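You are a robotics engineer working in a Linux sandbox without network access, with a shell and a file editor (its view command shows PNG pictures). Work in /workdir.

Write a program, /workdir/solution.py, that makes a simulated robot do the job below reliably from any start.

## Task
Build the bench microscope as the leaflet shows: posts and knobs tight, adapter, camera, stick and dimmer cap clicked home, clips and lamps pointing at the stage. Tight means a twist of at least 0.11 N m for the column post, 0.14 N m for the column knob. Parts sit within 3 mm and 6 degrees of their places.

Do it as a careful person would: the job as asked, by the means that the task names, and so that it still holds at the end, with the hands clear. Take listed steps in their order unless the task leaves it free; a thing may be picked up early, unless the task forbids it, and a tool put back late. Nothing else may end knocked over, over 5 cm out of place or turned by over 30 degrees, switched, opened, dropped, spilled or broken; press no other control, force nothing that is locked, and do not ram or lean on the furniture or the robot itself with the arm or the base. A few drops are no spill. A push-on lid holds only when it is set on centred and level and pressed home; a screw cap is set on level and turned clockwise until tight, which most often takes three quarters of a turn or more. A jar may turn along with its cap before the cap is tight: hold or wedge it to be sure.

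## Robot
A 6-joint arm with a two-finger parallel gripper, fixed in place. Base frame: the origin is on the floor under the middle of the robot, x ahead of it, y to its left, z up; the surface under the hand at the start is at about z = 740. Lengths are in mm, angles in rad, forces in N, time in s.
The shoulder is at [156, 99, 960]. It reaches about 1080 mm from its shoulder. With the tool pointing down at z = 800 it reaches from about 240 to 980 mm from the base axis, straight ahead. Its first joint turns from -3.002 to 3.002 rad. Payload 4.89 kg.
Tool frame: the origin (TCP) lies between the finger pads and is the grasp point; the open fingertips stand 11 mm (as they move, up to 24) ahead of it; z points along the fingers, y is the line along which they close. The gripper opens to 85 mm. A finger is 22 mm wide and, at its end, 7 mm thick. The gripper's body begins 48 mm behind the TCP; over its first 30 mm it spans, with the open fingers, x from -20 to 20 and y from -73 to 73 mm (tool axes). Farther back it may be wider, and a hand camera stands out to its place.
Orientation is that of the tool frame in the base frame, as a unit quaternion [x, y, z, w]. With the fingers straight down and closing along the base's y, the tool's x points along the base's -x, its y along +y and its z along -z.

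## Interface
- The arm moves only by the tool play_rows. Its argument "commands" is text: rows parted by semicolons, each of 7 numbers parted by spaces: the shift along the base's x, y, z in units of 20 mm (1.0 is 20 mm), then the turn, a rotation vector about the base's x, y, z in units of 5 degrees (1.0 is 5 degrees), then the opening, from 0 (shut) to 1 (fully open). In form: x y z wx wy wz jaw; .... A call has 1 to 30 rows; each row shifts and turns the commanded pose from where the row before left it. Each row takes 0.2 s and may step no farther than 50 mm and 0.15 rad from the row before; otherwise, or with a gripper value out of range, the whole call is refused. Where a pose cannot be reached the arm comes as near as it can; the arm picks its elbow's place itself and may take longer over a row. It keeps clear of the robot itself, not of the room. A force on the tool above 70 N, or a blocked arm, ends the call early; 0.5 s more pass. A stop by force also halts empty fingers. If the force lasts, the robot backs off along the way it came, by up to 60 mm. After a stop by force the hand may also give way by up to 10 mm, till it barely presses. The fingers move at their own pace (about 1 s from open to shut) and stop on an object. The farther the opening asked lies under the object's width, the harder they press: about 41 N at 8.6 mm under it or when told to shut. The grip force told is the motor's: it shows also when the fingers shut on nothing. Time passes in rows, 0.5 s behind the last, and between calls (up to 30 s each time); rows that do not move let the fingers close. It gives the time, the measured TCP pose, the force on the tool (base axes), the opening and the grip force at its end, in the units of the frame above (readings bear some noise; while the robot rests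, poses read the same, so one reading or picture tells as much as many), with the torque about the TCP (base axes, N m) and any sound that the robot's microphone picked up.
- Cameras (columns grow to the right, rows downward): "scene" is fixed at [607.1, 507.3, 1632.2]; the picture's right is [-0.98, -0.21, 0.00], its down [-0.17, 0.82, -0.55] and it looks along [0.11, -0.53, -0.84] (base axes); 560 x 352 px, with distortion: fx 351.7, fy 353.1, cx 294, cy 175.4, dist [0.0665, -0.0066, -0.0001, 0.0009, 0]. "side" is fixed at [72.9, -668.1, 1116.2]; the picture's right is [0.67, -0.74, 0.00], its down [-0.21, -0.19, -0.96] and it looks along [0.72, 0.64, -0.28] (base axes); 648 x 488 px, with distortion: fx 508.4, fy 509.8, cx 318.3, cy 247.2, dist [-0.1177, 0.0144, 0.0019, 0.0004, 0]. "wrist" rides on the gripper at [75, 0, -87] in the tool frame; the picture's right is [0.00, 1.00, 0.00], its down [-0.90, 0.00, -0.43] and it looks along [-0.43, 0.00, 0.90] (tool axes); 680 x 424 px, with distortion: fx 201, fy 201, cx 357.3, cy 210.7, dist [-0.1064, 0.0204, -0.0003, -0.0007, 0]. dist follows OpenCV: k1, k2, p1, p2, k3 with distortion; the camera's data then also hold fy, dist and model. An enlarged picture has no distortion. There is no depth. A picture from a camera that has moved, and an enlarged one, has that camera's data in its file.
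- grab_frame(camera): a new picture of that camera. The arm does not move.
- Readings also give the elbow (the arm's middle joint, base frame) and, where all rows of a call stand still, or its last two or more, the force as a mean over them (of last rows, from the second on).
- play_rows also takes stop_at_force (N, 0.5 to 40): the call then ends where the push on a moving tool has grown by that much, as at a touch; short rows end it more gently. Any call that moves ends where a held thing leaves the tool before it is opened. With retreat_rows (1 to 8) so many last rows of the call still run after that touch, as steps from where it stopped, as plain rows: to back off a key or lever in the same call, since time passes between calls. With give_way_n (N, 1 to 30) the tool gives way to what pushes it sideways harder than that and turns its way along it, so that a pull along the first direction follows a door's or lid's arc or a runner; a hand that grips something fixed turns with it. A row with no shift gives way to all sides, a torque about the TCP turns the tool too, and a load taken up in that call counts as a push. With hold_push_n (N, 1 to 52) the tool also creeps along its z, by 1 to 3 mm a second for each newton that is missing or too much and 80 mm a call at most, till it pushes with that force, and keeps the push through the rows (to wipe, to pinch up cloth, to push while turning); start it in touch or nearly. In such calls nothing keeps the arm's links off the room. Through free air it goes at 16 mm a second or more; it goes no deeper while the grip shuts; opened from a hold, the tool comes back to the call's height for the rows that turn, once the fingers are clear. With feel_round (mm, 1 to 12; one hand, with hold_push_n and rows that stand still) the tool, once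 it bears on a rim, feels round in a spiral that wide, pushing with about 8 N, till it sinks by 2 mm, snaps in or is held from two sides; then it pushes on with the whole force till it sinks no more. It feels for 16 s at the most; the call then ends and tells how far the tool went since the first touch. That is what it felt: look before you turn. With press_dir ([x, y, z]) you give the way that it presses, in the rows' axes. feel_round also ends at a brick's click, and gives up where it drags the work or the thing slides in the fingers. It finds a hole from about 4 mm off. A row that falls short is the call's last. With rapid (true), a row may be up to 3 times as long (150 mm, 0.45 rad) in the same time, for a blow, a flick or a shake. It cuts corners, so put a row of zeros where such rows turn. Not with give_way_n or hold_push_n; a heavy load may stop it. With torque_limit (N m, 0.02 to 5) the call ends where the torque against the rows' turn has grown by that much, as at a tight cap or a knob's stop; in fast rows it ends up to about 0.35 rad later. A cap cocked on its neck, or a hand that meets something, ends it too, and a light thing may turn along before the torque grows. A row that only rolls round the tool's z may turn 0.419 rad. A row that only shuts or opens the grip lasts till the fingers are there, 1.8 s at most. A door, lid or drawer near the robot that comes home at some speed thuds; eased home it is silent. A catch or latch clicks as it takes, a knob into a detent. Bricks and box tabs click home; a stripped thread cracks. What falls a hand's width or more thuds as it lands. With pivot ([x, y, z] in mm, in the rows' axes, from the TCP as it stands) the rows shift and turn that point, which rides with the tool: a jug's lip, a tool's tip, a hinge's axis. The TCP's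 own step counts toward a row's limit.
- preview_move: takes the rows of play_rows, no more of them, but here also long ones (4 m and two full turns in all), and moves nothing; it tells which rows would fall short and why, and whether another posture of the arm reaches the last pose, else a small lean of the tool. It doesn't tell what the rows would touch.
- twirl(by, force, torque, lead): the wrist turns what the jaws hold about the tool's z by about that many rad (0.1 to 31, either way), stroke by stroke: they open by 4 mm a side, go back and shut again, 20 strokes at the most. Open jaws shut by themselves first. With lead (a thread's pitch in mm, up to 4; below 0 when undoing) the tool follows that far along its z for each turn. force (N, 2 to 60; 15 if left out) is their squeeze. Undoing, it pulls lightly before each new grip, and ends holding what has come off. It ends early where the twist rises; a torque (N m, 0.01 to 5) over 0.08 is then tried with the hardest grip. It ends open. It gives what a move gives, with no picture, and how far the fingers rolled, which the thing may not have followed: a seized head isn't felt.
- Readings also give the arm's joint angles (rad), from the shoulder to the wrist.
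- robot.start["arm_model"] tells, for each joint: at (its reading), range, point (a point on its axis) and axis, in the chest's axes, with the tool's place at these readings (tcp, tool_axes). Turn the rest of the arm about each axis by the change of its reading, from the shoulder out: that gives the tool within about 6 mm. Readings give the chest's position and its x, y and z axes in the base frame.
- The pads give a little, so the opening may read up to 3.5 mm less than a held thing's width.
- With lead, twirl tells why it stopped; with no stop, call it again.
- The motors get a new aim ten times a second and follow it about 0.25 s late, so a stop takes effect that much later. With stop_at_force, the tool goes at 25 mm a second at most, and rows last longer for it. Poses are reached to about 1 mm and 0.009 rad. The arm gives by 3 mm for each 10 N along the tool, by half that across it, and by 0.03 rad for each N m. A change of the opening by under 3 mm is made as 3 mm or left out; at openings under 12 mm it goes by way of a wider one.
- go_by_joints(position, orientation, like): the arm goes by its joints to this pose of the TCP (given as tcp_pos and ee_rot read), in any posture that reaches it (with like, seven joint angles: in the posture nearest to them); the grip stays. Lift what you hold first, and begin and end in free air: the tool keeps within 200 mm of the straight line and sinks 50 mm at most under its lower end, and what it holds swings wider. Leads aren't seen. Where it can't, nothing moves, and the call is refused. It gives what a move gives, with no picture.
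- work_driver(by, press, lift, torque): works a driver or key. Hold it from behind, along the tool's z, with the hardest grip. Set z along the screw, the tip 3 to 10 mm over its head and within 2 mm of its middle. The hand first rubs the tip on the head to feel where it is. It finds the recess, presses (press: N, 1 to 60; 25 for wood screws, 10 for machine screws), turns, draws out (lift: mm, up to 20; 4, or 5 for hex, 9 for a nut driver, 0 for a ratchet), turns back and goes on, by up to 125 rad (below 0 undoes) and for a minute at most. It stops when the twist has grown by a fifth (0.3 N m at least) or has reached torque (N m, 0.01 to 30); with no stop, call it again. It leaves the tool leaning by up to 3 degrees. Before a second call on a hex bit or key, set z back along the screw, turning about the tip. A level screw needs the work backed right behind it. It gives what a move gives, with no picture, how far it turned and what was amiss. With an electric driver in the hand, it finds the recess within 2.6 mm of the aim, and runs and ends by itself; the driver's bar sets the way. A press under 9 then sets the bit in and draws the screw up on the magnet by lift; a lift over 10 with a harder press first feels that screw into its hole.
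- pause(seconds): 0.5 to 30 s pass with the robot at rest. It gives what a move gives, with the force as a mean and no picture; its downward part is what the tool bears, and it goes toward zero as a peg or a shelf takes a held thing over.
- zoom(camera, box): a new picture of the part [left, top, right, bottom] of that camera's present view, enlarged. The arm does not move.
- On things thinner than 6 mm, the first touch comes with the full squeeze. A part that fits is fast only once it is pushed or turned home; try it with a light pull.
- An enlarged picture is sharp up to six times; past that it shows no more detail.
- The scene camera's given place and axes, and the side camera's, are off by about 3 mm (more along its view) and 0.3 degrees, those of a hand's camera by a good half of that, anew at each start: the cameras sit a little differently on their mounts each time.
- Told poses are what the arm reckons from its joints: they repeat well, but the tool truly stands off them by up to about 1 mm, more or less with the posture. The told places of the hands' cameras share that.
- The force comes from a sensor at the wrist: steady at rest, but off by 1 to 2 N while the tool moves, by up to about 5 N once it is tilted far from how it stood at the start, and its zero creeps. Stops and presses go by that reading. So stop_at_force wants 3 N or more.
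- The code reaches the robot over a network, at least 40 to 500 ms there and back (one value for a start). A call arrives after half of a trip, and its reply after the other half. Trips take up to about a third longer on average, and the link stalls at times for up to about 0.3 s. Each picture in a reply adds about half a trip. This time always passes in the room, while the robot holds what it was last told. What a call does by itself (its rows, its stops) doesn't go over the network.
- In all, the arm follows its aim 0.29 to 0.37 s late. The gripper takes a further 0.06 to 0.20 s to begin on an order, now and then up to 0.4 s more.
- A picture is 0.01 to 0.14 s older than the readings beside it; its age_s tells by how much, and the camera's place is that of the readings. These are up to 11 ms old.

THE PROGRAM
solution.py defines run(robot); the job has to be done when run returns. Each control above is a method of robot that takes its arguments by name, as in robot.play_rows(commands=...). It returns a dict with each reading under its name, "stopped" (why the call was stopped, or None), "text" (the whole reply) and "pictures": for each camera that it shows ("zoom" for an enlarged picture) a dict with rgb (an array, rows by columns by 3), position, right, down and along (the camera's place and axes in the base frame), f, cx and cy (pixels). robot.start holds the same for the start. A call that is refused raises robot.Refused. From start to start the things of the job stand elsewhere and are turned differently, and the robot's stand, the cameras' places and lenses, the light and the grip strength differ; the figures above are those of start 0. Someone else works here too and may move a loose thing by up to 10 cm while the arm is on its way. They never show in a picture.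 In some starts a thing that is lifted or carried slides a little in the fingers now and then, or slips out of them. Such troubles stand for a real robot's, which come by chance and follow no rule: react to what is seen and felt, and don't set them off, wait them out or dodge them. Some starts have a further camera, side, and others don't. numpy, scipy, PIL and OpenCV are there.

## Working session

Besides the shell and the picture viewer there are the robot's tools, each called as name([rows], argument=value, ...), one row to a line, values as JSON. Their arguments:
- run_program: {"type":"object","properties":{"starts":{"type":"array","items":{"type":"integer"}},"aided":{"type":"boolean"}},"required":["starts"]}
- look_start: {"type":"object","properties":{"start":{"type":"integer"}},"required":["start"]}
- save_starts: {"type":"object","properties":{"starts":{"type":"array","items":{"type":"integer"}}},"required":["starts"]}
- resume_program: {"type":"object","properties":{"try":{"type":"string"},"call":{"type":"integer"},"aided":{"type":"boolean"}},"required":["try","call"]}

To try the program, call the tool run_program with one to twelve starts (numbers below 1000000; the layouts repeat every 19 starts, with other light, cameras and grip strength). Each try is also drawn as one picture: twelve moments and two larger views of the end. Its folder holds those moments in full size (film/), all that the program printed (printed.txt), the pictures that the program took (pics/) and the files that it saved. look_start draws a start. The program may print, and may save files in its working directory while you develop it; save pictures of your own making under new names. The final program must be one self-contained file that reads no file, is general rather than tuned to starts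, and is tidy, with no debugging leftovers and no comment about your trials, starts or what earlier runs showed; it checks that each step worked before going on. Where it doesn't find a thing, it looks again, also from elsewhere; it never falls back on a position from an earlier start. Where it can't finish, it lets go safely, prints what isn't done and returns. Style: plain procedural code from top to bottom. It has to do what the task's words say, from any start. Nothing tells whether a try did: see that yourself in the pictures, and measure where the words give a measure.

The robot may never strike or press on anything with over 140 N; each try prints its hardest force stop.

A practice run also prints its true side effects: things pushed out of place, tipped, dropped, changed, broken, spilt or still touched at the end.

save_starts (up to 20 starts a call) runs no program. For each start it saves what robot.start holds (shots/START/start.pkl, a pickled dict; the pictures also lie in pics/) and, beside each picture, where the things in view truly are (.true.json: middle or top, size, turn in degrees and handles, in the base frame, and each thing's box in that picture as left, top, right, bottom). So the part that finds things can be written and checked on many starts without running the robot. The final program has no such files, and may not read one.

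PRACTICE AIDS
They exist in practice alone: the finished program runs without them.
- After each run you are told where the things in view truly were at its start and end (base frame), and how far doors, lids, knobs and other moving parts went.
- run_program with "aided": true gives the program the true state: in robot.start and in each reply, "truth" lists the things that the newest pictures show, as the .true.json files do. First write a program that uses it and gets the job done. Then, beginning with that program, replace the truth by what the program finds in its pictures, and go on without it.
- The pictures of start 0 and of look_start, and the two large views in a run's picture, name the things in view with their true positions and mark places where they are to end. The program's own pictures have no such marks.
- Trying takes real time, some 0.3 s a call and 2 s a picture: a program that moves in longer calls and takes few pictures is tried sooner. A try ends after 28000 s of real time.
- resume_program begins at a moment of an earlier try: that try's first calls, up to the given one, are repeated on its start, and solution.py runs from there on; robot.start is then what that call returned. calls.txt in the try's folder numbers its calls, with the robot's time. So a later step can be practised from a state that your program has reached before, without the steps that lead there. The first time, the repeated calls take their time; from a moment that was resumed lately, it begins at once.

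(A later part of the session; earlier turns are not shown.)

```bash
cd /workdir/dev; cat 60_grasp.py 70_work.py
```

```text
# ---------------------------------------------------------------- planning grasps

def holds_of(kind):
    """Each way in which the hand can stand to one of the part's grips; lean 0 is from straight above."""
    holds = []
    for grip in kind.grips:
        for side, closing in enumerate(grip.axes):
            for lean in range(0, 360, 15):
                along = turn(closing, lean) @ -Z
                holds.append(Record(grip=grip, lean=lean, key=(id(grip), lean, side if kind.period else 0),
                                    pose=pose(grip.touch.mean(0), np.stack([np.cross(closing, along), closing, along], 1))))
    return holds


def pad_gap(x, z):
    """How far points are outside the outline of a finger whose tip is at z = 0."""
    return np.maximum(np.maximum(np.abs(x) - 11, z), 0.7 * (np.abs(x) - 8 + z))


def pinches(kind, hold):
    """Offsets of the hand within a hold at which the pads bear on the part, and how poor each grip is."""
    if hold.key not in kind.pinches:
        back, width = inverse(hold.pose), hold.grip.width
        touch, body = apply(back, hold.grip.touch[::1 + 2 * (len(hold.grip.touch) > 300)]), apply(back, kind.points)
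        reach, first, last = touch[:, 0].max() + 9, touch[:, 2].min(), touch[:, 2].max()
        xs = np.arange(-9, 10) * max(1.25, reach / 9)
        zs = np.arange(first + 3, min(last + 14, first + 60), max(1.25, (last - first) / 30))
        x, z = (values.reshape(-1, 1) for values in np.meshgrid(xs, zs))
        depth = -pad_gap(touch[:, 0] - x, touch[:, 2] - z)
        bears = (depth > 1) & (z - touch[:, 2] < 36)
        share = bears / np.maximum(bears.sum(1, keepdims=True), 1)
        centre = share @ touch
        extent = np.sqrt(np.maximum(share @ np.sum(touch ** 2, 1) - np.sum(centre ** 2, 1), 0))
        proud = body[np.abs(body[:, 1]) > width / 2 + 0.7]
        proud = spread(proud, min(len(proud), 400))
        gap = np.min(pad_gap(proud[:, 0] - x, proud[:, 2] - z), axis=1, initial=20)
        to_palm = np.min(np.where(np.abs(body[::6, 0] - x) < 22, body[::6, 2] - z + fingertip(width) + 47, 99), axis=1)
        cost = (6 / (extent + 1) + 3 / (np.maximum(depth.max(1), 0) + 1) + 2 / np.maximum(gap, 1)
                + np.linalg.norm(apply(back, kind.weight) - centre, axis=1) / 50
                + np.abs(centre[:, 0] - x[:, 0]) / 12 + np.maximum(z[:, 0] - centre[:, 2] - 15, 0) / 6)
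        good = (bears.sum(1) >= 4) & (gap > 1) & (to_palm > 6)
        kind.pinches[hold.key] = np.hstack([x, 0 * x, z - fingertip(width)])[good], cost[good]
    return kind.pinches[hold.key]


def awkwardness(job, tools):
    """What it costs to have the tool at these poses; infinite where it leans too far or is out of reach."""
    tilt, slant = angle_between(tools[..., :3, 2], -Z), np.degrees(np.arcsin(np.abs(tools[..., 2, 1]).clip(0, 1)))
    cost = np.full(tilt.shape, np.inf)
    likely = (tilt < 62) & (slant < 33) & (tools[..., 2, :3] @ vec(96, 0, -83) > 0)
    if likely.any():
        joints, reached = joints_for(job.arm, tools[likely])
        reached &= joints_for(job.arm, shifted(tools[likely], 70 * Z))[1]
        cost[likely] = np.where(reached, (tilt[likely] / 45) ** 2 + (slant[likely] / 18) ** 2 + 0.12 * np.abs(joints[:, 5]), np.inf)
    for failed in job.failures:
        cost += 2.5 * ((np.linalg.norm(tools[..., :3, 3] - failed[:3, 3], axis=-1) < 35)
                       & (np.sum(tools[..., :3, :3] * failed[:3, :3], (-1, -2)) > 2.85))
    return cost


def fit_hand(job, layers, kind, place, grasp, width, twirls=False):
    """The cost and the opening at which the hand can come down round a part, or leave it; else None."""
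    tools = place @ grasp @ pose(rotation=turn(Z, np.arange(0, 360, 30 if twirls else 360)))
    if not joints_for(job.arm, tools[0])[1] or headroom(job, layers, link_points(job, tools[0]))[-1] < 0:
        return None
    for gap, penalty in ((5, 0), (3, 0.7), (9, 0.5), (18, 1))[:1 if twirls else 4]:
        opening = min(round(width + 2 * gap), 85)
        cost = crowding(job, layers, apply(tools, np.vstack([hand_points(opening), hand_points(round(width))]))).max()
        if cost < np.inf and not hidden(kind.solids, apply(grasp, hand_points(opening)), apply(inverse(place), 1e6 * Z), 1).any():
            return cost + penalty, opening
    return None


def plan_move(job, thing, targets, costs, step=None, upright_only=False):
    """The best grasp with which to take a part to one of the targets, or None."""
    kind, place, layers = thing.kind, levelled(thing), room(job, thing)
    holds = [hold for hold in holds_of(kind) if hold.lean == 0 or not upright_only]
    poses = np.array([hold.pose for hold in holds])
    picking = awkwardness(job, place @ poses)
    usable = np.flatnonzero(picking < np.inf)
    if step and (step.twist or step.clicks):
        picking += [3 * (hold.lean > 0) for hold in holds]
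    totals = picking[usable] + awkwardness(job, targets[:, None] @ poses[usable]) + costs[:, None]
    best, known, patience = None, {}, 900
    for t, k in zip(*np.unravel_index(np.argsort(totals, axis=None), totals.shape)):
        if totals[t, k] + 2 >= (best.cost if best else np.inf) or patience <= 0:
            break
        hold = holds[usable[k]]
        offsets, cost = pinches(kind, hold)
        grasps, twirls = hold.pose @ pose(offsets), bool(step and step.twist and hold.lean == 0)
        cost = np.where(twirls & (np.abs(offsets[:, 0]) > 0.1), np.inf, cost + totals[t, k])
        for end in (place, targets[t]):
            key = (hold.key, (np.round(end @ hold.pose, 2) + 0.0).tobytes())
            if np.isfinite(cost).any():
                if key not in known:
                    known[key] = crowding(job, layers, apply(end @ grasps, hand_points(round(hold.grip.width + 6), True)))
                    patience -= 1
                cost = cost + known[key]
        for i in np.argsort(cost)[:8]:
            if cost[i] >= (best.cost if best else np.inf):
                break
            patience -= 0.5
            taking = fit_hand(job, layers, kind, place, grasps[i], hold.grip.width)
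            leaving = taking and fit_hand(job, layers, kind, targets[t], grasps[i], hold.grip.width, twirls)
            if leaving:
                total = totals[t, k] + pinches(kind, hold)[1][i] + taking[0] + leaving[0]
                if best is None or total < best.cost:
                    patience = min(patience, 150)
                    best = Record(cost=total, place=place, target=targets[t], grasp=grasps[i], hold=hold,
                                  opening=taking[1], release=leaving[1])
                break
    return best


def levelled(thing):
    """The part's pose; a round one is turned about its axis until its y is level."""
    axis = thing.pose[:3, 2]
    if thing.kind.period:
        return thing.pose
    level = unit(np.cross(axis, Z)) if abs(axis[2]) < 0.995 else unit(np.cross(axis, X))
    return pose(thing.pose[:3, 3], np.stack([np.cross(level, axis), level, axis], 1))


def goal_poses(step, goal):
    """The poses at which a part may go into its place, and their costs; one that swivels can be turned later."""
    kind = step.kind
    yaws = np.arange(0, 360, 15 if step.swivels else kind.period or 15)
    poses = goal @ pose(rotation=turn(Z, yaws))
    if kind.reversible:
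        poses, yaws = np.vstack([poses, poses @ pose(2 * kind.middle, turn(X, 180))]), np.tile(yaws, 2)
    return poses, 3.0 * step.swivels * (yaws > 0)


def waiting_poses(job, thing):
    """Poses on free spots of the mat at which a part can wait to be taken anew, and their costs."""
    kind, rotations = thing.kind, []
    foot = kind.corners[kind.corners[:, 2] < 0.1]
    if np.ptp(foot[:, :2], axis=0).min() > 0.32 * kind.weight[2]:
        rotations.append(turn(Z, np.arange(0, 360, 15)))
    for down in [down for down in kind.rests if abs(down[2]) < 0.5][:2]:
        spins = turn(Z, np.arange(0, 360, 360 if kind.period else 15))
        rotations.append((resting(kind, down, 45)[:, None] @ spins).reshape(-1, 3, 3))
    rotations = np.vstack(rotations)
    places = -(rotations @ kind.weight) * (1, 1, 0) - np.outer((kind.corners @ rotations[:, 2].T).min(0), Z)
    costs = angle_between(rotations[:, :, 2], Z) / 30 + 0.3 * rotations[:, 0, 2]
    spots = free_spots(job, room(job, thing), 2)
    return np.vstack([pose(places + spot, rotations) for spot in spots]), np.concatenate([costs, costs + 0.5])


# ---------------------------------------------------------------- the leaflet

def leaflet(kinds):
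    """The steps in order. Each part goes at a place on another, which it first meets at the height of the mouth."""
    steps = []

    def add(name, on, at, mouth, yaw=0, twist=0, clicks=False, swivels=False):
        steps.append(Record(kind=kinds[name], on=kinds[on], at=at, mouth=mouth, yaw=yaw, twist=twist, clicks=clicks,
                            swivels=swivels, part=None, fast=False, done=False))

    add('dimmer cap', 'base', SHAFT, 10, clicks=True)
    add('stage plate', 'base', STAGE, 2)
    for at in CLIP_HOLES:
        add('stage clip', 'base', at - 10 * Z, 10, heading(STAGE - at), swivels=True)
    for at in STUDS:
        add('column post', 'base', at, 12, twist=0.16)
    for at in STUDS:
        add('spacer tube', 'base', at, 93)
    for at in LAMP_HOLES:
        add('side lamp', 'base', at - 11 * Z, 11, heading(STAGE - at), swivels=True)
    add('lens arm', 'base', sum(STUDS) / 2 + 74 * Z, 19)
    for at in STUDS:
        add('column knob', 'lens arm', at[1] * Y + 20 * Z, 11, twist=0.2)
    add('ring light', 'lens arm', ARM_RING, 20)
    add('zoom lens', 'ring light', -13 * Z, 45)
    add('adapter', 'zoom lens', 77 * Z, 7, clicks=True)
    add('camera', 'adapter', 15 * Z, 7, clicks=True)
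    add('monitor', 'lens arm', ARM_SLOT, 14)
    add('stick', 'camera', 36 * Z, 6.5, clicks=True)
    return steps


def support_of(job, step):
    return next(thing for thing in job.things if thing.kind is step.on)


def goal_of(job, step):
    support = support_of(job, step)
    bearing = heading((support if support.kind.period else job.base).pose[:3, 0])
    return pose(apply(support.pose, step.at), turn(Z, bearing + step.yaw))


def misfit(job, step, place):
    """How far a pose is from the step's goal: sideways and upward in mm, in tilt and in turn in degrees."""
    off = inverse(goal_of(job, step)) @ place
    if step.kind.reversible and off[2, 2] < 0:
        off = off @ pose(2 * step.kind.middle, turn(X, 180))
    yaw = wrapped(heading(off[:3, 0]), step.kind.period) if step.kind.period else 0
    return np.linalg.norm(off[:2, 3]), off[2, 3], angle_between(off[:3, 2], Z), yaw


def engaged(job, step, place):
    """Whether a part at this pose has entered its place."""
    aside, up, tilt, yaw = misfit(job, step, place)
    return aside < 3 and -3 < up < max(step.mouth - 2, 1.5) and tilt < 9 and (step.swivels or abs(yaw) < 9)


def at_home(job, step, place, slack):
    aside, up, tilt, yaw = misfit(job, step, place)
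    return math.hypot(aside, up) < 3 * slack and max(tilt, abs(yaw)) < 6 * slack


# ---------------------------------------------------------------- handling parts

def pick(job, thing, plan):
    """Takes hold of a part, after a last look that it is still there."""
    hover(job, plan.place @ plan.grasp)
    view = picture_of(job, middle_of(thing), 1.2 * thing.kind.radius)
    seen = refine(job, thing.kind, plan.place, [view], others_than(job, thing), (2, 1.5, 1, 0.7), vec(0.8, 0.8, 0.2, 0.5, 0.5, 1))
    if seen.shown > 0.3 and seen.quality < 0.5 * thing.belief:
        raise Mishap(f'the {thing.kind.name} is no longer where it was')
    tool = seen.pose @ plan.grasp
    job.failures.append(tool)
    set_jaw(job, plan.opening)
    if not come_down(job, tool, 8) or lower(job, tool, (0, 2)) > 2:
        raise Mishap(f'something is in the way of the fingers at the {thing.kind.name}')
    error = apply(inverse(job.tool), tool[:3, 3]) * (1, 0, 1)
    set_jaw(job, 0)
    if not -4 < job.width - plan.hold.grip.width < 2:
        set_jaw(job, plan.opening)
        raise Mishap(f'the fingers did not close on the {thing.kind.name}')
    job.failures.pop()
    job.things.remove(thing)
    job.held, thing.grip, thing.downs, thing.slid = thing, shifted(inverse(plan.grasp), error), [-job.tool[2, :3]], False


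def check_grip(job):
    """Looks how the part sits in the fingers, as it may have slid or swung; tells whether it has."""
    thing, axes = job.held, job.tool[:3, :3]
    kind, place = thing.kind, job.tool @ thing.grip
    view = picture_of(job, apply(place, kind.middle), kind.radius + 12)
    fit = refine(job, kind, place, [view], [], (1.5, 1.2, 0.8, 0.6), vec(0.4, 0.2, 0.4, 0.3, 1, 0.3), axes)
    slides = np.vstack([np.outer(np.arange(0, 40, 1.5), unit(down * (1, 0, 1))) for down in thing.downs + [-axes[2]]])
    swings = pose(12 * Z, turn(Y, np.arange(-30, 31, 2.5))) @ pose(-12 * Z)
    trials = (job.tool @ swings[:, None] @ pose(slides) @ thing.grip).reshape(-1, 4, 4)
    prepare(view, [])
    trials = distinct(kind, trials[np.argsort(-rate(job, kind, trials, [view], 1.2))[:60]], 2.5, 4)
    slipped = max((refine(job, kind, trial, [view], [], (2, 1.2, 0.8, 0.6), vec(1, 0.3, 1.5, 0.4, 3, 0.4), axes) for trial in trials),
                  key=lambda other: other.quality * min(other.shown / 0.3, 1))
    has_slipped = slipped.quality > 1.15 * fit.quality + 0.04
    thing.grip, thing.slid = inverse(job.tool) @ (slipped if has_slipped else fit).pose, thing.slid or has_slipped
    return thing.slid


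def choose_place(job, plan, targets, costs):
    """After a slip: points the plan at a target that the part can reach as it now sits; tells whether there is one."""
    thing, layers = job.held, room(job)
    totals = costs + awkwardness(job, targets @ inverse(thing.grip))
    for t in np.argsort(totals)[:min(np.isfinite(totals).sum(), 60)]:
        leaving = fit_hand(job, layers, thing.kind, targets[t], inverse(thing.grip), job.width + 1)
        if leaving:
            plan.target, plan.release = targets[t], leaving[1]
            return True
    return False


def carry(job, plan, targets, costs, height):
    """Lifts the held part and brings it to a height over its target, watching how it sits."""
    for _ in range(4):
        go(job, line(job.aim, shifted(job.aim, 16 * Z), 4))
        rise(job)
        if check_grip(job):
            if not choose_place(job, plan, np.vstack([plan.target[None], targets]), np.r_[-1, costs]):
                raise Mishap(f'the {job.held.kind.name} has slid too far in the fingers')
            job.held.slid = False
        hover(job, plan.target @ inverse(job.held.grip))
        free = come_down(job, plan.target @ inverse(job.held.grip), height)
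        if not check_grip(job) and free:
            return
    raise Mishap(f'the {job.held.kind.name} cannot be brought to its place')


def sighted(job, step, target):
    """The target, corrected by a look at what the part goes on, taken as the arm now stands."""
    support, held = support_of(job, step), Record(kind=job.held.kind, pose=job.tool @ job.held.grip)
    view = picture_of(job, apply(support.pose, step.at) + min(step.mouth, 20) * Z, 70 if support is job.base else 35)
    seen = refine(job, support.kind, support.pose, [view], others_than(job, support) + [held], (2, 1.5, 1, 0.7),
                  vec(0.8, 0.8, 0.15, 0.05, 0.05, 0.1))
    return seen.pose @ inverse(support.pose) @ target if seen.edges > 0.3 else target


def push(job, force, rows=5, **options):
    return play(job, [job.aim] * rows, hold_push_n=force, press_dir=[0, 0, -1], **options)


def sink(job, step, tool):
    """Lets the held part down into its place, feeling for it where it stops short; returns the height left."""
    stages = (max(step.mouth - 5, 4), 1.2), (4, 3), (-1, 1)
    enough = 4.5 if step.twist else 3 if step.clicks else 1.2
    left = lower(job, tool, *stages)
    for _ in range(3):
        if left < enough:
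            break
        before = left
        push(job, 12, 3, feel_round=5)
        left = lower(job, tool, *stages)
        if left > before - 1:
            break
    return left


def fasten(job, step, left):
    """Presses or screws home a part that is held from above; tells whether it is fast."""
    if step.twist:
        for _ in range(3):
            reply = job.robot.twirl(by=30, torque=step.twist, lead=1)
            note(job, reply)
            job.aim, job.jaw = job.tool, job.width
            if reply['stopped']:
                return 'torque asked for' in reply['text']
        return False
    for force in (24, 36, 50):
        if job.clicked if step.clicks else left < 1.2:
            break
        height = job.tool[2, 3]
        push(job, force)
        left -= height - job.tool[2, 3]
    if job.force[2] > 6:
        push(job, 1, 8)
    return job.clicked or not step.clicks


def release(job, place, opening):
    """Opens the fingers, notes where the part was left and draws back."""
    thing, job.held = job.held, None
    thing.pose = place
    job.things.append(thing)
    if job.jaw < opening:
        set_jaw(job, opening)
    go(job, line(job.aim, shifted(job.aim, 12 * Z), 6))
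    rise(job)


def finish(job, step, plan, left):
    """Fastens a part that is in its place, if it is held from above, and lets go of it."""
    place = job.tool @ job.held.grip
    upright = angle_between(job.held.grip[:3, 2], -Z) < 3 and np.linalg.norm(job.held.grip[:2, 3]) < 1.5
    if upright if step.twist else plan.hold.lean == 0:
        step.fast = fasten(job, step, left)
        place = shifted(place, (plan.target[2, 3] - place[2, 3]) * Z * step.fast)
    release(job, place, plan.release)


def install(job, step, plan):
    """Sets the held part, which hovers over its place, into it."""
    for _ in range(3):
        tool = sighted(job, step, plan.target) @ inverse(job.held.grip)
        steer(job, tool, step.mouth + 10, step.mouth + 3)
        job.clicked = False
        left = sink(job, step, tool)
        if left < max(step.mouth - 2.5, 3):
            return finish(job, step, plan, left)
        carry(job, plan, *goal_poses(step, goal_of(job, step)), step.mouth + 18)
    job.failures.append(tool)
    raise Mishap(f'the {step.kind.name} does not go in')


def set_down(job, plan):
    lower(job, plan.target @ inverse(job.held.grip), (6, 4.5), (-4, 1.2))
    release(job, job.tool @ job.held.grip, plan.release)


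def move(job, step, thing):
    """Takes a loose part into its place or, if no one grasp can do that, to where it is better to take."""
    targets, costs = goal_poses(step, goal_of(job, step))
    plan = plan_move(job, thing, targets, costs, step)
    direct = plan is not None
    if not direct:
        targets, costs = waiting_poses(job, thing)
        plan = plan_move(job, thing, targets, costs)
    if plan is None:
        raise Mishap(f'there is no room to take the {thing.kind.name}')
    pick(job, thing, plan)
    step.fast = not (step.twist or step.clicks)
    carry(job, plan, targets, costs, step.mouth * direct + 18)
    install(job, step, plan) if direct else set_down(job, plan)


def adjust(job, step, thing):
    """Takes a part that has entered its place from above, turns it right and brings it home."""
    place, goal = levelled(thing), goal_of(job, step)
    yaw = misfit(job, step, place)[3] * step.swivels
    target = pose((*place[:2, 3], goal[2, 3]), turn(Z, -yaw) @ place[:3, :3])
    plan = plan_move(job, thing, target[None], np.zeros(1), step, upright_only=True)
    if plan is None:
        raise Mishap(f'there is no room to take the {thing.kind.name} from above')
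    pick(job, thing, plan)
    job.clicked = False
    if abs(yaw) > 2:
        if abs(joints_for(job.arm, job.aim)[0][5] + math.radians(yaw)) > job.arm.ranges[5, 1]:
            yaw -= math.copysign(360, yaw)
        pivot = pose(apply(job.aim, thing.grip[:3, 3]))
        turns = pose(0.5 * Z, turn(Z, np.linspace(0, -yaw, math.ceil(abs(yaw) / 6) + 1)))
        go(job, pivot @ turns @ inverse(pivot) @ job.aim)
    finish(job, step, plan, sink(job, step, target @ inverse(thing.grip)))


def let_go(job):
    """After a mishap: sets down what is still held and gets clear."""
    try:
        if job.held and job.width > 1.5:
            rise(job)
            check_grip(job)
            plan = Record(release=min(job.width + 10, 85))
            if not choose_place(job, plan, *waiting_poses(job, job.held)):
                place = job.tool @ job.held.grip
                lowest = apply(place, job.held.kind.corners)[:, 2].min()
                plan.target = shifted(place, free_spots(job, room(job), 1)[0] - (*apply(place, job.held.kind.weight)[:2], lowest))
            hover(job, plan.target @ inverse(job.held.grip))
            come_down(job, plan.target @ inverse(job.held.grip), 18)
            set_down(job, plan)
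    except Mishap:
        if job.held and job.width > 1.5:
            lower(job, shifted(job.aim, -300 * Z), (0, 3))
            set_jaw(job, min(job.width + 10, 85))
    job.stale, job.held = job.stale or job.held is not None, None
    play(job, line(job.aim, raised(job, job.aim, job.aim[2, 3] + max(lift_needed(job, job.aim, round(job.jaw)), 5)), 10))


def complete(job, step):
    """Works at a step until the part is seen to be home; tells whether it is."""
    job.step, job.failures, thing, slack = step, [], None, 0.65
    for _ in range(7):
        try:
            thing = locate(job, step, thing)
            if thing is None:
                return False
            if step.fast and at_home(job, step, thing.pose, slack):
                yaw = heading(thing.pose[:3, 0]) if thing.kind.period else 0
                thing.pose = pose(goal_of(job, step)[:3, 3], turn(Z, yaw))
                step.part, step.done = thing, True
                return True
            if engaged(job, step, thing.pose) and step.mouth > 5:
                slack = 0.9
                adjust(job, step, thing)
            else:
                move(job, step, thing)
        except Mishap as trouble:
            print(f'{step.kind.name}: {trouble}; trying again')
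            let_go(job)
    return False


def begin(robot):
    start, kinds = robot.start, catalogue()
    job = Record(robot=robot, arm=read_arm(start), lens=start['pictures']['wrist'], kinds=kinds, steps=leaflet(kinds), step=None,
                 random=np.random.default_rng(0), mount_error=np.eye(4), table=TABLE_GUESS, slabs=[], things=[], views=[],
                 mirages=[], failures=[], held=None, jaw=85, clicked=False, stale=False, room=None,
                 map_middle=vec(650, 0), floor=np.full((2 * MAP_HALF).astype(int), TABLE_GUESS + 130, np.float32))
    note(job, start)
    job.aim, job.mount = job.tool, inverse(job.tool) @ camera_pose(job.lens)
    return job


def run(robot):
    job = begin(robot)
    try:
        learn_bench(job)
        take_stock(job)
        for step in job.steps:
            if not complete(job, step) and step.kind.name not in ('stage clip', 'side lamp', 'dimmer cap', 'monitor'):
                break
    except (Mishap, robot.Refused) as trouble:
        print(f'Stopped: {trouble}')
    let_go(job)
    missing = [step.kind.name for step in job.steps if not step.done]
    print('Not done: ' + ', '.join(missing) if missing else 'The microscope is built.')
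```

```bash
cd /workdir/dev; cat lib.py tail.py t4.py lg.sh ed.py pv.py
```

```text
import pickle,sys,time,glob,os
for _f in sorted(glob.glob('/workdir/dev/[0-9][0-9]_*.py')): exec(compile(open(_f).read(),_f,'exec'))
import mont; DBG=0
def show(T): return '%s tilt %.1f yaw %.1f'%(T[:3,3].round(1),angle_between(T[:3,2],Z),heading(T[:3,0]))
KINDS=catalogue()
def mkjob():
    return Record(kinds=KINDS,mount_error=np.eye(4),random=np.random.default_rng(0),things=[],slabs=[],mirages=[],failures=[],step=None,steps=[],room=None,held=None,stands=np.zeros((0,3)),arm=read_arm(pickle.load(open('/workdir/shots/0/start.pkl','rb'))),colours=np.ones((len(STUFFS),32768),np.float32))
def lv(job,path):
    c=pickle.load(open(path,'rb')); job.tool=pose(c['tcp'],c['R']); job.width=c['w']; v=view_of(job,c); v.name=path; return v
def draw(v,things,centre=None,half=150,scale=2,gamma=0.7):
    im=cv2.resize(v.image[:,:,::-1],None,fx=scale,fy=scale,interpolation=cv2.INTER_CUBIC); im=(255*(im/255.)**gamma).astype(np.uint8)
    for t in things:
        uv=(project(v,apply(t.pose,outline(t.kind,apply(inverse(t.pose),v.pose[:3,3]),500)[:,:3]))[0]+0.5)*scale-0.5
        for a in uv:
            if abs(a).max()<5000: cv2.circle(im,(int(a[0]*16),int(a[1]*16)),9,(255,0,255),-1,cv2.LINE_AA,4)
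    if centre is not None:
        c=(project(v,centre)[0]*scale).clip(-500,3000).astype(int)
        im=cv2.copyMakeBorder(im,1000,3000,1000,3000,0)[c[1]+1000-half:c[1]+1000+half,c[0]+1000-half:c[0]+1000+half].copy()
    return im
NAMES={'small monitor':'monitor','mount adapter':'adapter'}
def layout(i,which='lr'):
    job=mkjob(); job.base,job.mount_error=pickle.load(open('/workdir/dev/cal.pkl','rb'))[i]
    job.truth=pickle.load(open(f'/workdir/data/{i}/truth.pkl','rb'))[1]
    job.views=[lv(job,f'/workdir/data/{i}/{c}{k}.pkl') for k in range(8) for c in which]
    P=grid(job.base[:3,3]+vec(15,0,-18),140,330,8); P=P[np.abs(P[:,1]-job.base[1,3])>100]; px=[]
    for v in job.views:
        uv=project(v,P[in_sight(v,P,[])])[0].astype(int); px.append(v.image[uv[:,1],uv[:,0]])
    job.mat=np.median(np.vstack(px),0); job.colours=colour_table(job.mat); job.base=Record(kind=KINDS['base'],pose=job.base); job.things=[job.base]; job.slabs=[Record(kind=KINDS['mat'],pose=job.base.pose@pose((15,0,-18))),job.base]; job.table=job.base.pose[2,3]-26; job.map_middle=job.base.pose[:2,3]
    return job
def versus(job,f):
    ts=[t for t in job.truth if NAMES.get(t['name'],t['name'])==f.kind.name]
    if not ts: return None
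    c=apply(f.pose,f.kind.middle); t=min(ts,key=lambda t:np.linalg.norm(c-t['centre']))
    tl=angle_between(f.pose[:3,2],Z)
    return np.linalg.norm(c-t['centre']),abs(tl-t['tilt']) if f.kind.name!='spacer tube' else min(abs(tl-t['tilt']),abs(180-tl-t['tilt']))
def gt(i): return [Record(kind=KINDS[n],pose=T) for n,T in pickle.load(open(f'/workdir/data/{i}/gt.pkl','rb'))]
def crops(job,t,n=4,half=110,scale=1.6,things=None):
    c=apply(t.pose,t.kind.middle); vs=[v for v in job.views if in_picture(v,project(v,c)[0],10)]
    vs=sorted(vs,key=lambda v:-project(v,c)[1])[:n]
    ims=[draw(v,things or [t],c,half,half/t.kind.radius/project(v,c)[1]*0.8) for v in vs]
    return ims+[np.zeros((2*half,2*half,3),np.uint8)]*(n-len(ims))
import rp
def runview(job,d,R,k):
    r=R[k][2]; p=dict(r['pictures']['zoom']); p['rgb']=cv2.imread(sorted(glob.glob(d+'/pics/*_zoom.png'),key=lambda f:int(f.split('/')[-1].split('_')[0]))[sum(x[0]=='zoom' for x in R[1:k])])[:,:,::-1].copy()
    j=k
    while R[j][0]=='zoom': j-=1
    r=R[j][2]; job.tool=pose(r['tcp_pos'],Rotation.from_quat(r['ee_rot']).as_matrix()); job.width=r['gripper_width']; v=view_of(job,p); v.k=k; return v
def fromrun(run,n=1):
    d,R=rp.load(run); job=mkjob(); s=pickle.load(open(f'{d}/stock{n}.pkl','rb')); job.mount_error=s['mount']; job.d,job.R=d,R
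    job.slabs=[Record(kind=KINDS['mat'],pose=s['slabs'][0]),Record(kind=KINDS['base'],pose=s['slabs'][1])]; job.base=job.slabs[1]
    job.table=job.base.pose[2,3]-26; job.map_middle=job.base.pose[:2,3]; job.floor=s['floor'].astype(np.float32); job.steps=leaflet(KINDS)
    job.zooms=[k for k in range(1,len(R)) if R[k][0]=='zoom']
    job.views=[runview(job,d,R,k) for k in job.zooms[s['pics']-s.get('views',24):s['pics']]]
    job.found=[Record(kind=KINDS[a],pose=T,belief=b) for a,T,b in s['things'][1:] if a in KINDS]; job.things=[job.base]
    around = apply(job.base.pose, grid(-BASE_OVER_MAT * Z, 130, 300, 8))
    pixels = [view.image[tuple(project(view, around[in_sight(view, around, job.things)])[0].astype(int).T[::-1])] for view in job.views]
    job.mat=np.median(np.vstack(pixels), 0); job.colours = colour_table(job.mat)
    job.lens=R[0]['pictures']['wrist']; job.mount=inverse(pose(R[0]['tcp_pos'],Rotation.from_quat(R[0]['ee_rot']).as_matrix()))@camera_pose(job.lens); job.width=85
    return job
def heightpic(job,h,things=()):
    im=cv2.applyColorMap(((h-job.table).clip(0,100)/100)**0.6*255*1.0 if 0 else (((h-job.table).clip(0,100)/100)**0.6*255).astype(np.uint8),cv2.COLORMAP_TURBO)
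    for t in things: im.reshape(-1,3)[map_cells(job,apply(t.pose,t.kind.points))]=255
    return im[::-1,::-1].copy()


# ======== development harness ========
import os, pickle, time, traceback
_LOG = open('log.txt', 'w'); _S = Record(t=0, job=None, n=0, pics=0)
_print = print
def L(*a): _print('%4.0f c%d p%d' % (_S.t, _S.n, _S.pics), *a, file=_LOG, flush=True)
def print(*a): L('PRINT', *a); _print(*a)
def rel(T):
    b = getattr(_S.job, 'base', None); p = T[:3, 3] - (b.pose[:3, 3] if b else 0)
    return '(%.1f %.1f %.1f t%.0f y%.0f)' % (*p, angle_between(T[:3, 2], Z), heading(T[:3, 0]))
class _Proxy:
    def __init__(s, robot): s.robot = robot; s.start = robot.start; s.Refused = robot.Refused; s.f = open('replies.pkl', 'wb'); pickle.dump({k: v for k, v in robot.start.items()}, s.f)
    def __getattr__(s, name):
        def call(**kw):
            r = getattr(s.robot, name)(**kw); _S.t = r.get('t', _S.t); _S.n += 1; _S.pics += name == 'zoom'
            c = dict(r); c['pictures'] = {k: {a: b for a, b in v.items() if a != 'rgb'} for k, v in r.get('pictures', {}).items()}
            pickle.dump((name, kw, c), s.f); s.f.flush()
            if name != 'zoom' and (r['stopped'] or name == 'twirl' or 'hold_push_n' in kw or r.get('heard')):
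                L('   ', name, {k: v for k, v in kw.items() if k not in ('commands', 'press_dir')}, (np.array(r['tcp_pos']) - _S.job.base.pose[:3, 3]).round(1) if hasattr(_S.job, 'base') else r['tcp_pos'], 'F', r['ft_force'], 'w', r['gripper_width'], (r['stopped'] or '')[:90].replace('the force on the tool changed by as much as was asked', 'TOUCH')[:60], [r[k] for k in ('heard', 'fingers rolled', 'the tool went since the first touch') if k in r])
            return r
        return call
def _wrap(name, before=None, after=None):
    f = globals()[name]
    def g(*a, **k):
        x = before(*a, **k) if before else None; t = time.process_time()
        r = f(*a, **k)
        if after: after(r, x, time.process_time() - t, *a, **k)
        return r
    globals()[name] = g
def _save(job):
    _S.k = getattr(_S, 'k', 0) + 1
    pickle.dump(dict(things=[(t.kind.name, t.pose, getattr(t, 'belief', 0)) for t in job.things], slabs=[t.pose for t in job.slabs], mount=job.mount_error, floor=job.floor.astype(np.float16), pics=_S.pics, views=len(job.views)), open('stock%d.pkl' % _S.k, 'wb'))
_fits = []
_wrap('begin', after=lambda r, *a: setattr(_S, 'job', r))
_wrap('refine', after=lambda r, *a, **k: _fits.append(r) or _fits.__delitem__(slice(0, -8)))
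_wrap('find_base', after=lambda r, x, c, job: L('base', r.pose[:3, 3].round(1), '%.2f' % r.belief))
_wrap('calibrate', after=lambda r, x, c, job, *a: L('cal %.2f' % r, job.base.pose[:3, 3].round(1), job.mount_error[:3, 3].round(1)))
_wrap('take_stock', after=lambda r, x, c, job, *a: (_save(job), L('STOCK cpu %.0f' % c, ' '.join('%s:%.2f' % (t.kind.name.split()[-1], t.belief) for t in job.things[1:]), 'MISSING', [n for n, k in list(job.kinds.items())[2:] if sum(t.kind is k for t in job.things) < k.count])))
_wrap('complete', before=lambda job, step: L('== STEP', step.kind.name, 'cpu %.0f' % time.process_time()))
_wrap('inspect', before=lambda job, step, t: t.pose, after=lambda r, x, c, job, step, t: L('inspect', r, '%.2f' % t.belief, rel(t.pose), 'moved %.1f' % np.linalg.norm(middle_of(t) - apply(x, t.kind.middle)), 'misfit %.1f %.1f %.1f %.1f' % misfit(job, step, t.pose) if misfit(job, step, t.pose)[0] < 15 else ''))
_wrap('plan_move', after=lambda r, x, c, *a, **k: L('plan %.1fs' % c, r and 'cost %.1f w%d lean %d open %d/%d tilt %.0f/%.0f at %s to %s' % (r.cost, r.hold.grip.width, r.hold.lean, r.opening, r.release, angle_between((r.place @ r.grasp)[:3, 2], -Z), angle_between((r.target @ r.grasp)[:3, 2], -Z), r.grasp[:3, 3].round(1), rel(r.target))))
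_wrap('pick', after=lambda r, x, c, job, t, plan: L('picked w %.1f last look q%.2f s%.2f' % (job.width, _fits[-1].quality, _fits[-1].shown), (_fits[-1].pose - plan.place)[:3, 3].round(1), 'err', (t.grip - inverse(plan.grasp))[:3, 3].round(1)))
_wrap('check_grip', before=lambda job: job.held.grip, after=lambda r, x, c, job: L('grip', 'SLIP' if r else 'ok', 'w %.1f' % job.width, ' '.join('%.2f' % f.quality for f in _fits[-5:]), (apply(job.held.grip, job.held.kind.middle) - apply(x, job.held.kind.middle)).round(1), np.degrees(Rotation.from_matrix(job.held.grip[:3, :3] @ x[:3, :3].T).as_rotvec()).round(1)))
_wrap('sighted', after=lambda r, x, c, job, step, target: L('sighted e%.2f s%.2f' % (_fits[-1].edges, _fits[-1].shown), (r - target)[:3, 3].round(1)))
_wrap('sink', after=lambda r, x, c, job, step, tool: L('sink left %.1f' % r, 'off', (job.tool - tool)[:2, 3].round(1), 'F', job.force))
_wrap('fasten', after=lambda r, *a: L('fasten', r))
_run = run
def run(robot):
    try: _run(_Proxy(robot))
    except Exception: L(traceback.format_exc()); _print(traceback.format_exc()[-600:])
    L('END cpu %.0f' % time.process_time())
from lib import *
def rel(job,T): return '(%.0f %.0f %.0f t%.0f y%.0f)' % (*(T[:3,3]-job.base.pose[:3,3]), angle_between(T[:3, 2], Z), heading(T[:3, 0]))
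def desc(job,r): return r and 'c%.1f w%d l%d o%d/%d t%.0f/%.0f g%s'%(r.cost, r.hold.grip.width, r.hold.lean, r.opening, r.release, angle_between((r.place @ r.grasp)[:3, 2], -Z), angle_between((r.target @ r.grasp)[:3, 2], -Z), r.grasp[:3, 3].round(0))
V='-v' in sys.argv
for i in map(int,[a for a in sys.argv[1:] if a[0]!='-']):
    job=layout(i); job.views=None; job.things=[job.base]+gt(i)[1:]; job.floor=ground(job,map_points(job,1)).astype(np.float32); job.steps=leaflet(KINDS); job.width=85
    t00=time.time(); out=[]
    for step in job.steps:
        used=[s.part for s in job.steps if s.done]; c=[t for t in job.things if t.kind is step.kind and t not in used]
        if not c: out.append('no '+step.kind.name); continue
        thing=c[0]; t0=time.time(); s=step.kind.name+' '+rel(job,thing.pose); odd=False
        for k in range(4):
            try: goal=goal_of(job,step)
            except StopIteration: break
            plan=plan_move(job,thing,*goal_poses(step,goal),step)
            if plan:
                s+=' | '+desc(job,plan); thing.pose=plan.target; odd|=plan.cost>12
                if abs(misfit(job,step,plan.target)[3])>3 or (plan.hold.lean and (step.twist or step.clicks)):
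                    p2=plan_move(job,thing,goal[None],np.zeros(1),step,True); s+=' | adjust '+str(desc(job,p2)); odd|=p2 is None
                break
            odd=True; plan=plan_move(job,thing,*waiting_poses(job,thing)); s+=' | park '+str(desc(job,plan))
            if not plan: break
            thing.pose=plan.target; s+=rel(job,plan.target)
        thing.pose=goal; step.part=thing; step.done=True
        if V or odd: out.append(s+' %.1fs'%(time.time()-t0))
    print('L%d %.0fs'%(i,time.time()-t00),*out,sep='\n   ',flush=True)
#!/bin/bash
# lg.sh RUN 'step regex' [max lines]
awk -v pat="$2" '/== STEP/{on=($0 ~ pat)} on||pat==""' /workdir/runs/$1/log.txt | sed -E "s/play_rows \{'stop_at_force': 4.5\}/T/; s/play_rows \{'hold_push_n': ([0-9]+), 'feel_round': [0-9]+\}/FEEL\1/; s/play_rows \{'hold_push_n': ([0-9]+)\}/PUSH\1/; s/stopped in row [0-9]+: //; s/TOUCH; the comm[a-z ]*//; s/it sank and bears again[a-z ,]*/sank/; s/ +/ /g; s/ \[\]$//; s/^ ?[0-9]+ c/c/" | cut -c1-${4:-170} | head -${3:-60}
def ed(f,*pairs):
    f='/workdir/dev/'+f; s=open(f).read()
    for a,b in zip(pairs[::2],pairs[1::2]):
        assert s.count(a)==1,(s.count(a),a); s=s.replace(a,b)
    open(f,'w').write(s)
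def fn(f,name,new):
    import re
    f='/workdir/dev/'+f; s=open(f).read(); m=re.search(r'^def %s\(.*?(?=^\S|\Z)'%name,s.replace('\n\n\n','\n \n\n'),re.S|re.M); assert m,name
    a=s.index('def %s('%name) if s.startswith('def %s('%name) else s.index('\ndef %s('%name)+1
    m=re.search(r'\n(?=[^\s)])',s[a:]); b=a+m.start()+1 if m else len(s)
    tail='\n\n' if s[:b].endswith('\n\n\n') else ''
    open(f,'w').write(s[:a]+(new.strip('\n')+'\n'+tail if new else '')+s[b:])
# pv.py RUN p1 p2 ... : montage of the program's pictures (1-based picture counter of the log)
import sys,glob,cv2,mont,numpy as np
d=glob.glob('/workdir/runs/'+sys.argv[1])[0]; F=sorted(glob.glob(d+'/pics/*_zoom.png'),key=lambda f:int(f.split('/')[-1].split('_')[0]))
ks=[k for a in sys.argv[2:] for k in (range(int(a.split('-')[0]),int(a.split('-')[-1])+1))]
ims=[]
for k in ks:
    im=(255*(cv2.imread(F[k-1])/255.)**0.7).astype(np.uint8); cv2.putText(im,str(k),(5,30),0,1,(0,255,255),2); ims.append(im)
n=len(ims); c=2 if n<=4 else 3 if n<=9 else 4
mont.mont(ims,'/tmp/a.png',c,min(1,1400/680/c))
```

```bash
cd /workdir/dev; for s in 1 3 4 12; do echo "--- $s"; ./lg.sh 013_start$s 'ring|lens$|zoom|adapter' 44 190; done | head -120
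```

```text
--- 1
c575 p178 == STEP ring light cpu 51
c581 p181 inspect True 0.75 (63.7 -157.7 -17.5 t0 y63) moved 0.7 
c581 p181 plan 1.4s cost 3.3 w58 lean 0 open 68/68 tilt 0/0 at [ 0. 0. 41.8] to (-18.0 -0.1 74.0 t0 y-30)
c589 p182 picked w 58.1 last look q0.82 s1.00 [-0.1 -0.2 -0. ] err [-0.2 0. -0.2]
c592 p183 grip ok w 58.1 0.77 0.53 0.53 0.44 0.54 [-0.2 0. -0. ] [-0. -0.1 -0. ]
c597 p184 grip ok w 58.1 0.78 0.45 0.56 0.50 0.57 [-0.1 -0. 0.1] [-0. 0. -0.]
c598 p185 sighted e0.54 s0.41 [ 0.5 0.3 -0. ]
c603 p185 sink left -0.7 off [-0.2 0.2] F [-0.4 -0.5 -1. ]
c603 p185 fasten True
c610 p187 inspect True 0.81 (-17.6 0.9 73.0 t1 y-28) moved 1.1 misfit 1.1 -1.0 0.7 0.0
c610 p187 == STEP zoom lens cpu 53
c616 p190 inspect True 0.51 (-55.6 -145.7 -19.1 t0 y10) moved 0.5 
c616 p190 plan 0.1s cost 1.9 w42 lean 0 open 52/52 tilt 0/0 at [ 0. 0. 72.7] to (-18.0 -0.1 61.0 t0 y30)
c624 p191 picked w 42.1 last look q0.59 s1.00 [ 0.2 -0.4 -0. ] err [-0.4 0. -0.4]
c627 p192 grip ok w 42.1 0.54 0.25 0.27 0.64 0.31 [-0.1 -0.1 0. ] [ 0.3 -0.3 0. ]
c632 p193 grip ok w 42.1 0.57 0.31 0.34 0.30 0.27 [0. 0. 0.1] [ 0.1 -0.1 0. ]
c633 p194 sighted e0.83 s0.87 [-0.1 0.9 -0. ]
c638 p194 sink left -0.4 off [0.3 0.1] F [-0.3 -0.2 -2.9]
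c638 p194 fasten True
c645 p196 inspect True 0.56 (-18.8 0.5 59.1 t0 y28) moved 2.0 misfit 1.0 -1.9 0.5 0.0
c645 p196 plan 0.2s cost 2.2 w42 lean 0 open 52/52 tilt 0/0 at [ 0. 0. 77.7] to (-18.8 0.5 61.0 t0 y-0)
c653 p197 picked w 42.1 last look q0.64 s0.66 [-0.2 0.1 -0. ] err [0.3 0. 0.5]
c653 p197 sink left -1.9 off [-0.2 -0.5] F [-0.4 -0.4 -0.8]
c653 p197 fasten True
c660 p199 inspect True 0.58 (-19.9 -1.3 60.1 t2 y-7) moved 1.1 misfit 2.2 -0.9 1.7 0.0
c660 p199 == STEP adapter cpu 54
c666 p202 inspect True 0.55 (-28.6 -280.8 -17.3 t0 y8) moved 0.5 
c666 p202 plan 0.9s cost 3.7 w34 lean 0 open 44/44 tilt 0/0 at [ 0. 0. 28.6] to (-18.0 -0.1 138.0 t0 y30)
c674 p203 picked w 33.9 last look q0.74 s1.00 [-0. -0.3 -0. ] err [0.2 0. 0.9]
c677 p204 grip ok w 33.9 0.61 0.60 0.52 0.35 0.26 [-0.2 -0. 0. ] [-0. 0.1 0. ]
c682 p205 grip ok w 33.9 0.63 0.56 0.62 0.40 0.31 [0.1 0.1 0. ] [-0. -0.2 0. ]
c683 p206 sighted e0.74 s0.48 [-0.1 0.3 -0. ]
c687 p206 T [-17.2 -0.5 172.2] F [-0.1, -0.6, 0.5] w 33.9
c688 p206 FEEL12 [-12.8 0.3 171.1] F [-2.9, -0.4, 5.9] w 33.5 [[4.7, 0.7, -0.9]]
c689 p206 T [-13. 0.3 171.2] F [-0.2, -0.6, 0.4] w 33.5
c690 p206 FEEL12 [ -5.9 2.2 168.1] F [0.2, -2.2, 6.6] w 33.5 [[7.0, 1.9, -2.7]]
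c691 p206 T [ -5.8 2.2 168.4] F [0.5, -1.0, 0.8] w 33.5
c691 p206 sink left 0.9 off [12.2 2.1] F [ 0.5 -1. 0.8]
c692 p206 PUSH24 [ -4.8 1.8 166.3] F [0.8, -3.2, 21.5] w 33.5
c693 p206 PUSH36 [-2.500e+00 1.000e-01 1.572e+02] F [4.6, -5.8, 31.9] w 33.5
c694 p206 PUSH50 [-2.500e+00 1.000e-01 1.564e+02] F [1.7, -3.7, 49.1] w 33.5
c695 p206 PUSH1 [ -4.3 2. 160.9] F [4.0, -3.8, 2.9] w 33.5
c695 p206 fasten False
c704 p209 inspect False 0.55 (-5.3 1.8 138.9 t1 y32) moved 0.0 misfit 12.9 0.9 1.4 0.0
--- 3
--- 4
--- 12
```

```bash
cd /workdir/runs/013_start1; ls | head -20; head -3 calls.txt | cut -c1-200; sed -n '657,663p' calls.txt | cut -c1-160; grep -n "STOCK\|STEP" log.txt | cut -c1-150; cat /workdir/dev/rp.py; cat /workdir/dev/dims.py
```

```text
calls.txt
film
film.png
log.txt
pics
printed.txt
replies.pkl
solution.py
stock1.pkl
stock2.pkl
stock3.pkl
stock4.pkl
1 3.0 s play_rows
2 3.3 s zoom
3 8.8 s play_rows
657 1416.6 s play_rows
658 1416.9 s zoom
659 1419.8 s play_rows
660 1420.1 s zoom
661 1423.2 s play_rows
662 1423.4 s zoom
663 1426.0 s play_rows
4:  92 c60 p30 STOCK cpu 25 arm:0.70 plate:0.76 stand:0.00 camera:0.57 monitor:0.65 light:0.69 lens:0.60 tube:0.82 tube:0.81 adapter:0.68 cap:0.76 kno
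5:  92 c60 p30 == STEP dimmer cap cpu 30
21: 192 c98 p39 == STEP stage plate cpu 31
32: 260 c133 p48 == STEP stage clip cpu 32
61: 332 c182 p69 == STEP stage clip cpu 35
90: 403 c231 p90 == STEP column post cpu 39
103: 542 c268 p99 == STEP column post cpu 40
116: 678 c304 p108 == STEP spacer tube cpu 40
125: 735 c339 p117 == STEP spacer tube cpu 42
134: 796 c374 p126 == STEP side lamp cpu 44
143: 853 c409 p135 == STEP side lamp cpu 45
154: 940 c452 p148 == STEP lens arm cpu 46
170:1016 c504 p160 == STEP column knob cpu 47
185:1161 c540 p169 == STEP column knob cpu 48
197:1290 c575 p178 == STEP ring light cpu 51
207:1344 c610 p187 == STEP zoom lens cpu 53
222:1420 c660 p199 == STEP adapter cpu 54
241:1593 c754 p234 STOCK cpu 8 cap:0.78 plate:0.89 post:0.72 post:0.67 tube:0.89 tube:0.87 lamp:0.73 lamp:0.77 arm:0.76 knob:0.68 knob:0.64 light:0.81
242:1674 c804 p259 STOCK cpu 9 cap:0.78 plate:0.89 post:0.72 post:0.67 tube:0.89 tube:0.87 lamp:0.73 lamp:0.77 arm:0.76 knob:0.68 knob:0.64 light:0.81
243:1755 c854 p284 STOCK cpu 5 cap:0.78 plate:0.89 post:0.72 post:0.67 tube:0.89 tube:0.87 lamp:0.73 lamp:0.77 arm:0.76 knob:0.68 knob:0.64 light:0.81
import pickle,sys,numpy as np,glob
def load(run):
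    d=glob.glob(f'/workdir/runs/{run}*')[0]; f=open(d+'/replies.pkl','rb'); out=[pickle.load(f)]
    while True:
        try: out.append(pickle.load(f))
        except Exception: break
    return d,out
if __name__=='__main__':
    d,R=load(sys.argv[1]); a,b=int(sys.argv[2]),int(sys.argv[3])
    for k in range(a,min(b+1,len(R))):
        n,kw,r=R[k]
        if n=='zoom': print(k,'zoom'); continue
        s=''
        if 'commands' in kw:
            rows=np.array([[float(x) for x in row.split()] for row in kw['commands'].split(';')]); s='%d rows d%s j%.0f'%(len(rows),(rows[:,:3].sum(0)*20).round(1),rows[-1,6]*85)
        print(k,'%.1f'%r['t'],n[:5],s,{a:b for a,b in kw.items() if a not in('commands','press_dir')} or '',r['tcp_pos'],'F',r['ft_force'],'w',r['gripper_width'],r['gripper_force'],(r['stopped'] or '')[:int(sys.argv[4]) if len(sys.argv)>4 else 30])
from lib import *
names=sys.argv[1:]; acc={}; zs={}
for i in range(19):
    job=layout(i); th=gt(i)
    for t in th:
        k=t.kind
        if k.name not in names: continue
        oth=[o for o in th if o is not t]; vs=[v for v in job.views if in_picture(v,project(v,apply(t.pose,k.middle))[0])]
        if not vs: continue
        fs=[refine(job,k,t.pose@pose((0,0,0),turn(Z,a)),vs,oth,(2,1.2,.8,.6)) for a in ((0,180) if 'rack' in k.name else (0,))]; f=max(fs,key=lambda f:f.quality)
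        if f.quality<0.4: continue
        zs.setdefault(k.name,[]).append((*(f.pose[:3,3]-job.base[:3,3]),angle_between(f.pose[:3,2],Z),heading(f.pose[:3,0]),f.quality))
        for v in vs:
            s=outline(k,apply(inverse(f.pose),v.pose[:3,3]),600); s=s[in_sight(v,apply(f.pose,s[:,:3]),[o for o in oth if may_hide(o,k,f.pose,[v])])]
            if len(s)<5: continue
            J,d,c,sg=edge_equations(v,k,f.pose,s,1.5,np.zeros(6),np.zeros(3)); n=J[:,:3]@f.pose[:3,:3]
            own=np.argmin([np.abs(depth_outside([b],s[:,:3]))+1e-3*b.radius/100 for b in k.solids],0)
            for j,b in enumerate(k.solids):
                m=own==j; lo,hi=b.corners.min(0),b.corners.max(0); u=(s[m,:3]-lo)/(hi-lo)
                acc.setdefault((k.name,j),[]).append(np.column_stack([n[m]*(1-u),n[m]*u,d[m],c[m]]))
for (name,j),r in sorted(acc.items()):
    r=np.vstack(r); A,d,c=r[:,:6],r[:,6],r[:,7]; x=np.zeros(6)
    for it in range(20):
        w=c/(1+((d-A@x)/max(0.35,1-it/10))**2)**2; x=np.linalg.solve(A.T@(A*w[:,None])+2*np.eye(6),A.T@(w*d))
    b=KINDS[name].solids[j]; lo,hi=b.corners.min(0),b.corners.max(0)
    print(name,j,b.stuff,' '.join('%.1f(%+.1f)..%.1f(%+.1f)'%(lo[a],x[a],hi[a],x[3+a]) for a in range(3)),'in %.2f'%w.mean())
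for n,z in zs.items(): z=np.array(z); print(n,len(z),np.median(z,0).round(1),np.median(abs(z-np.median(z,0)),0).round(1))
```

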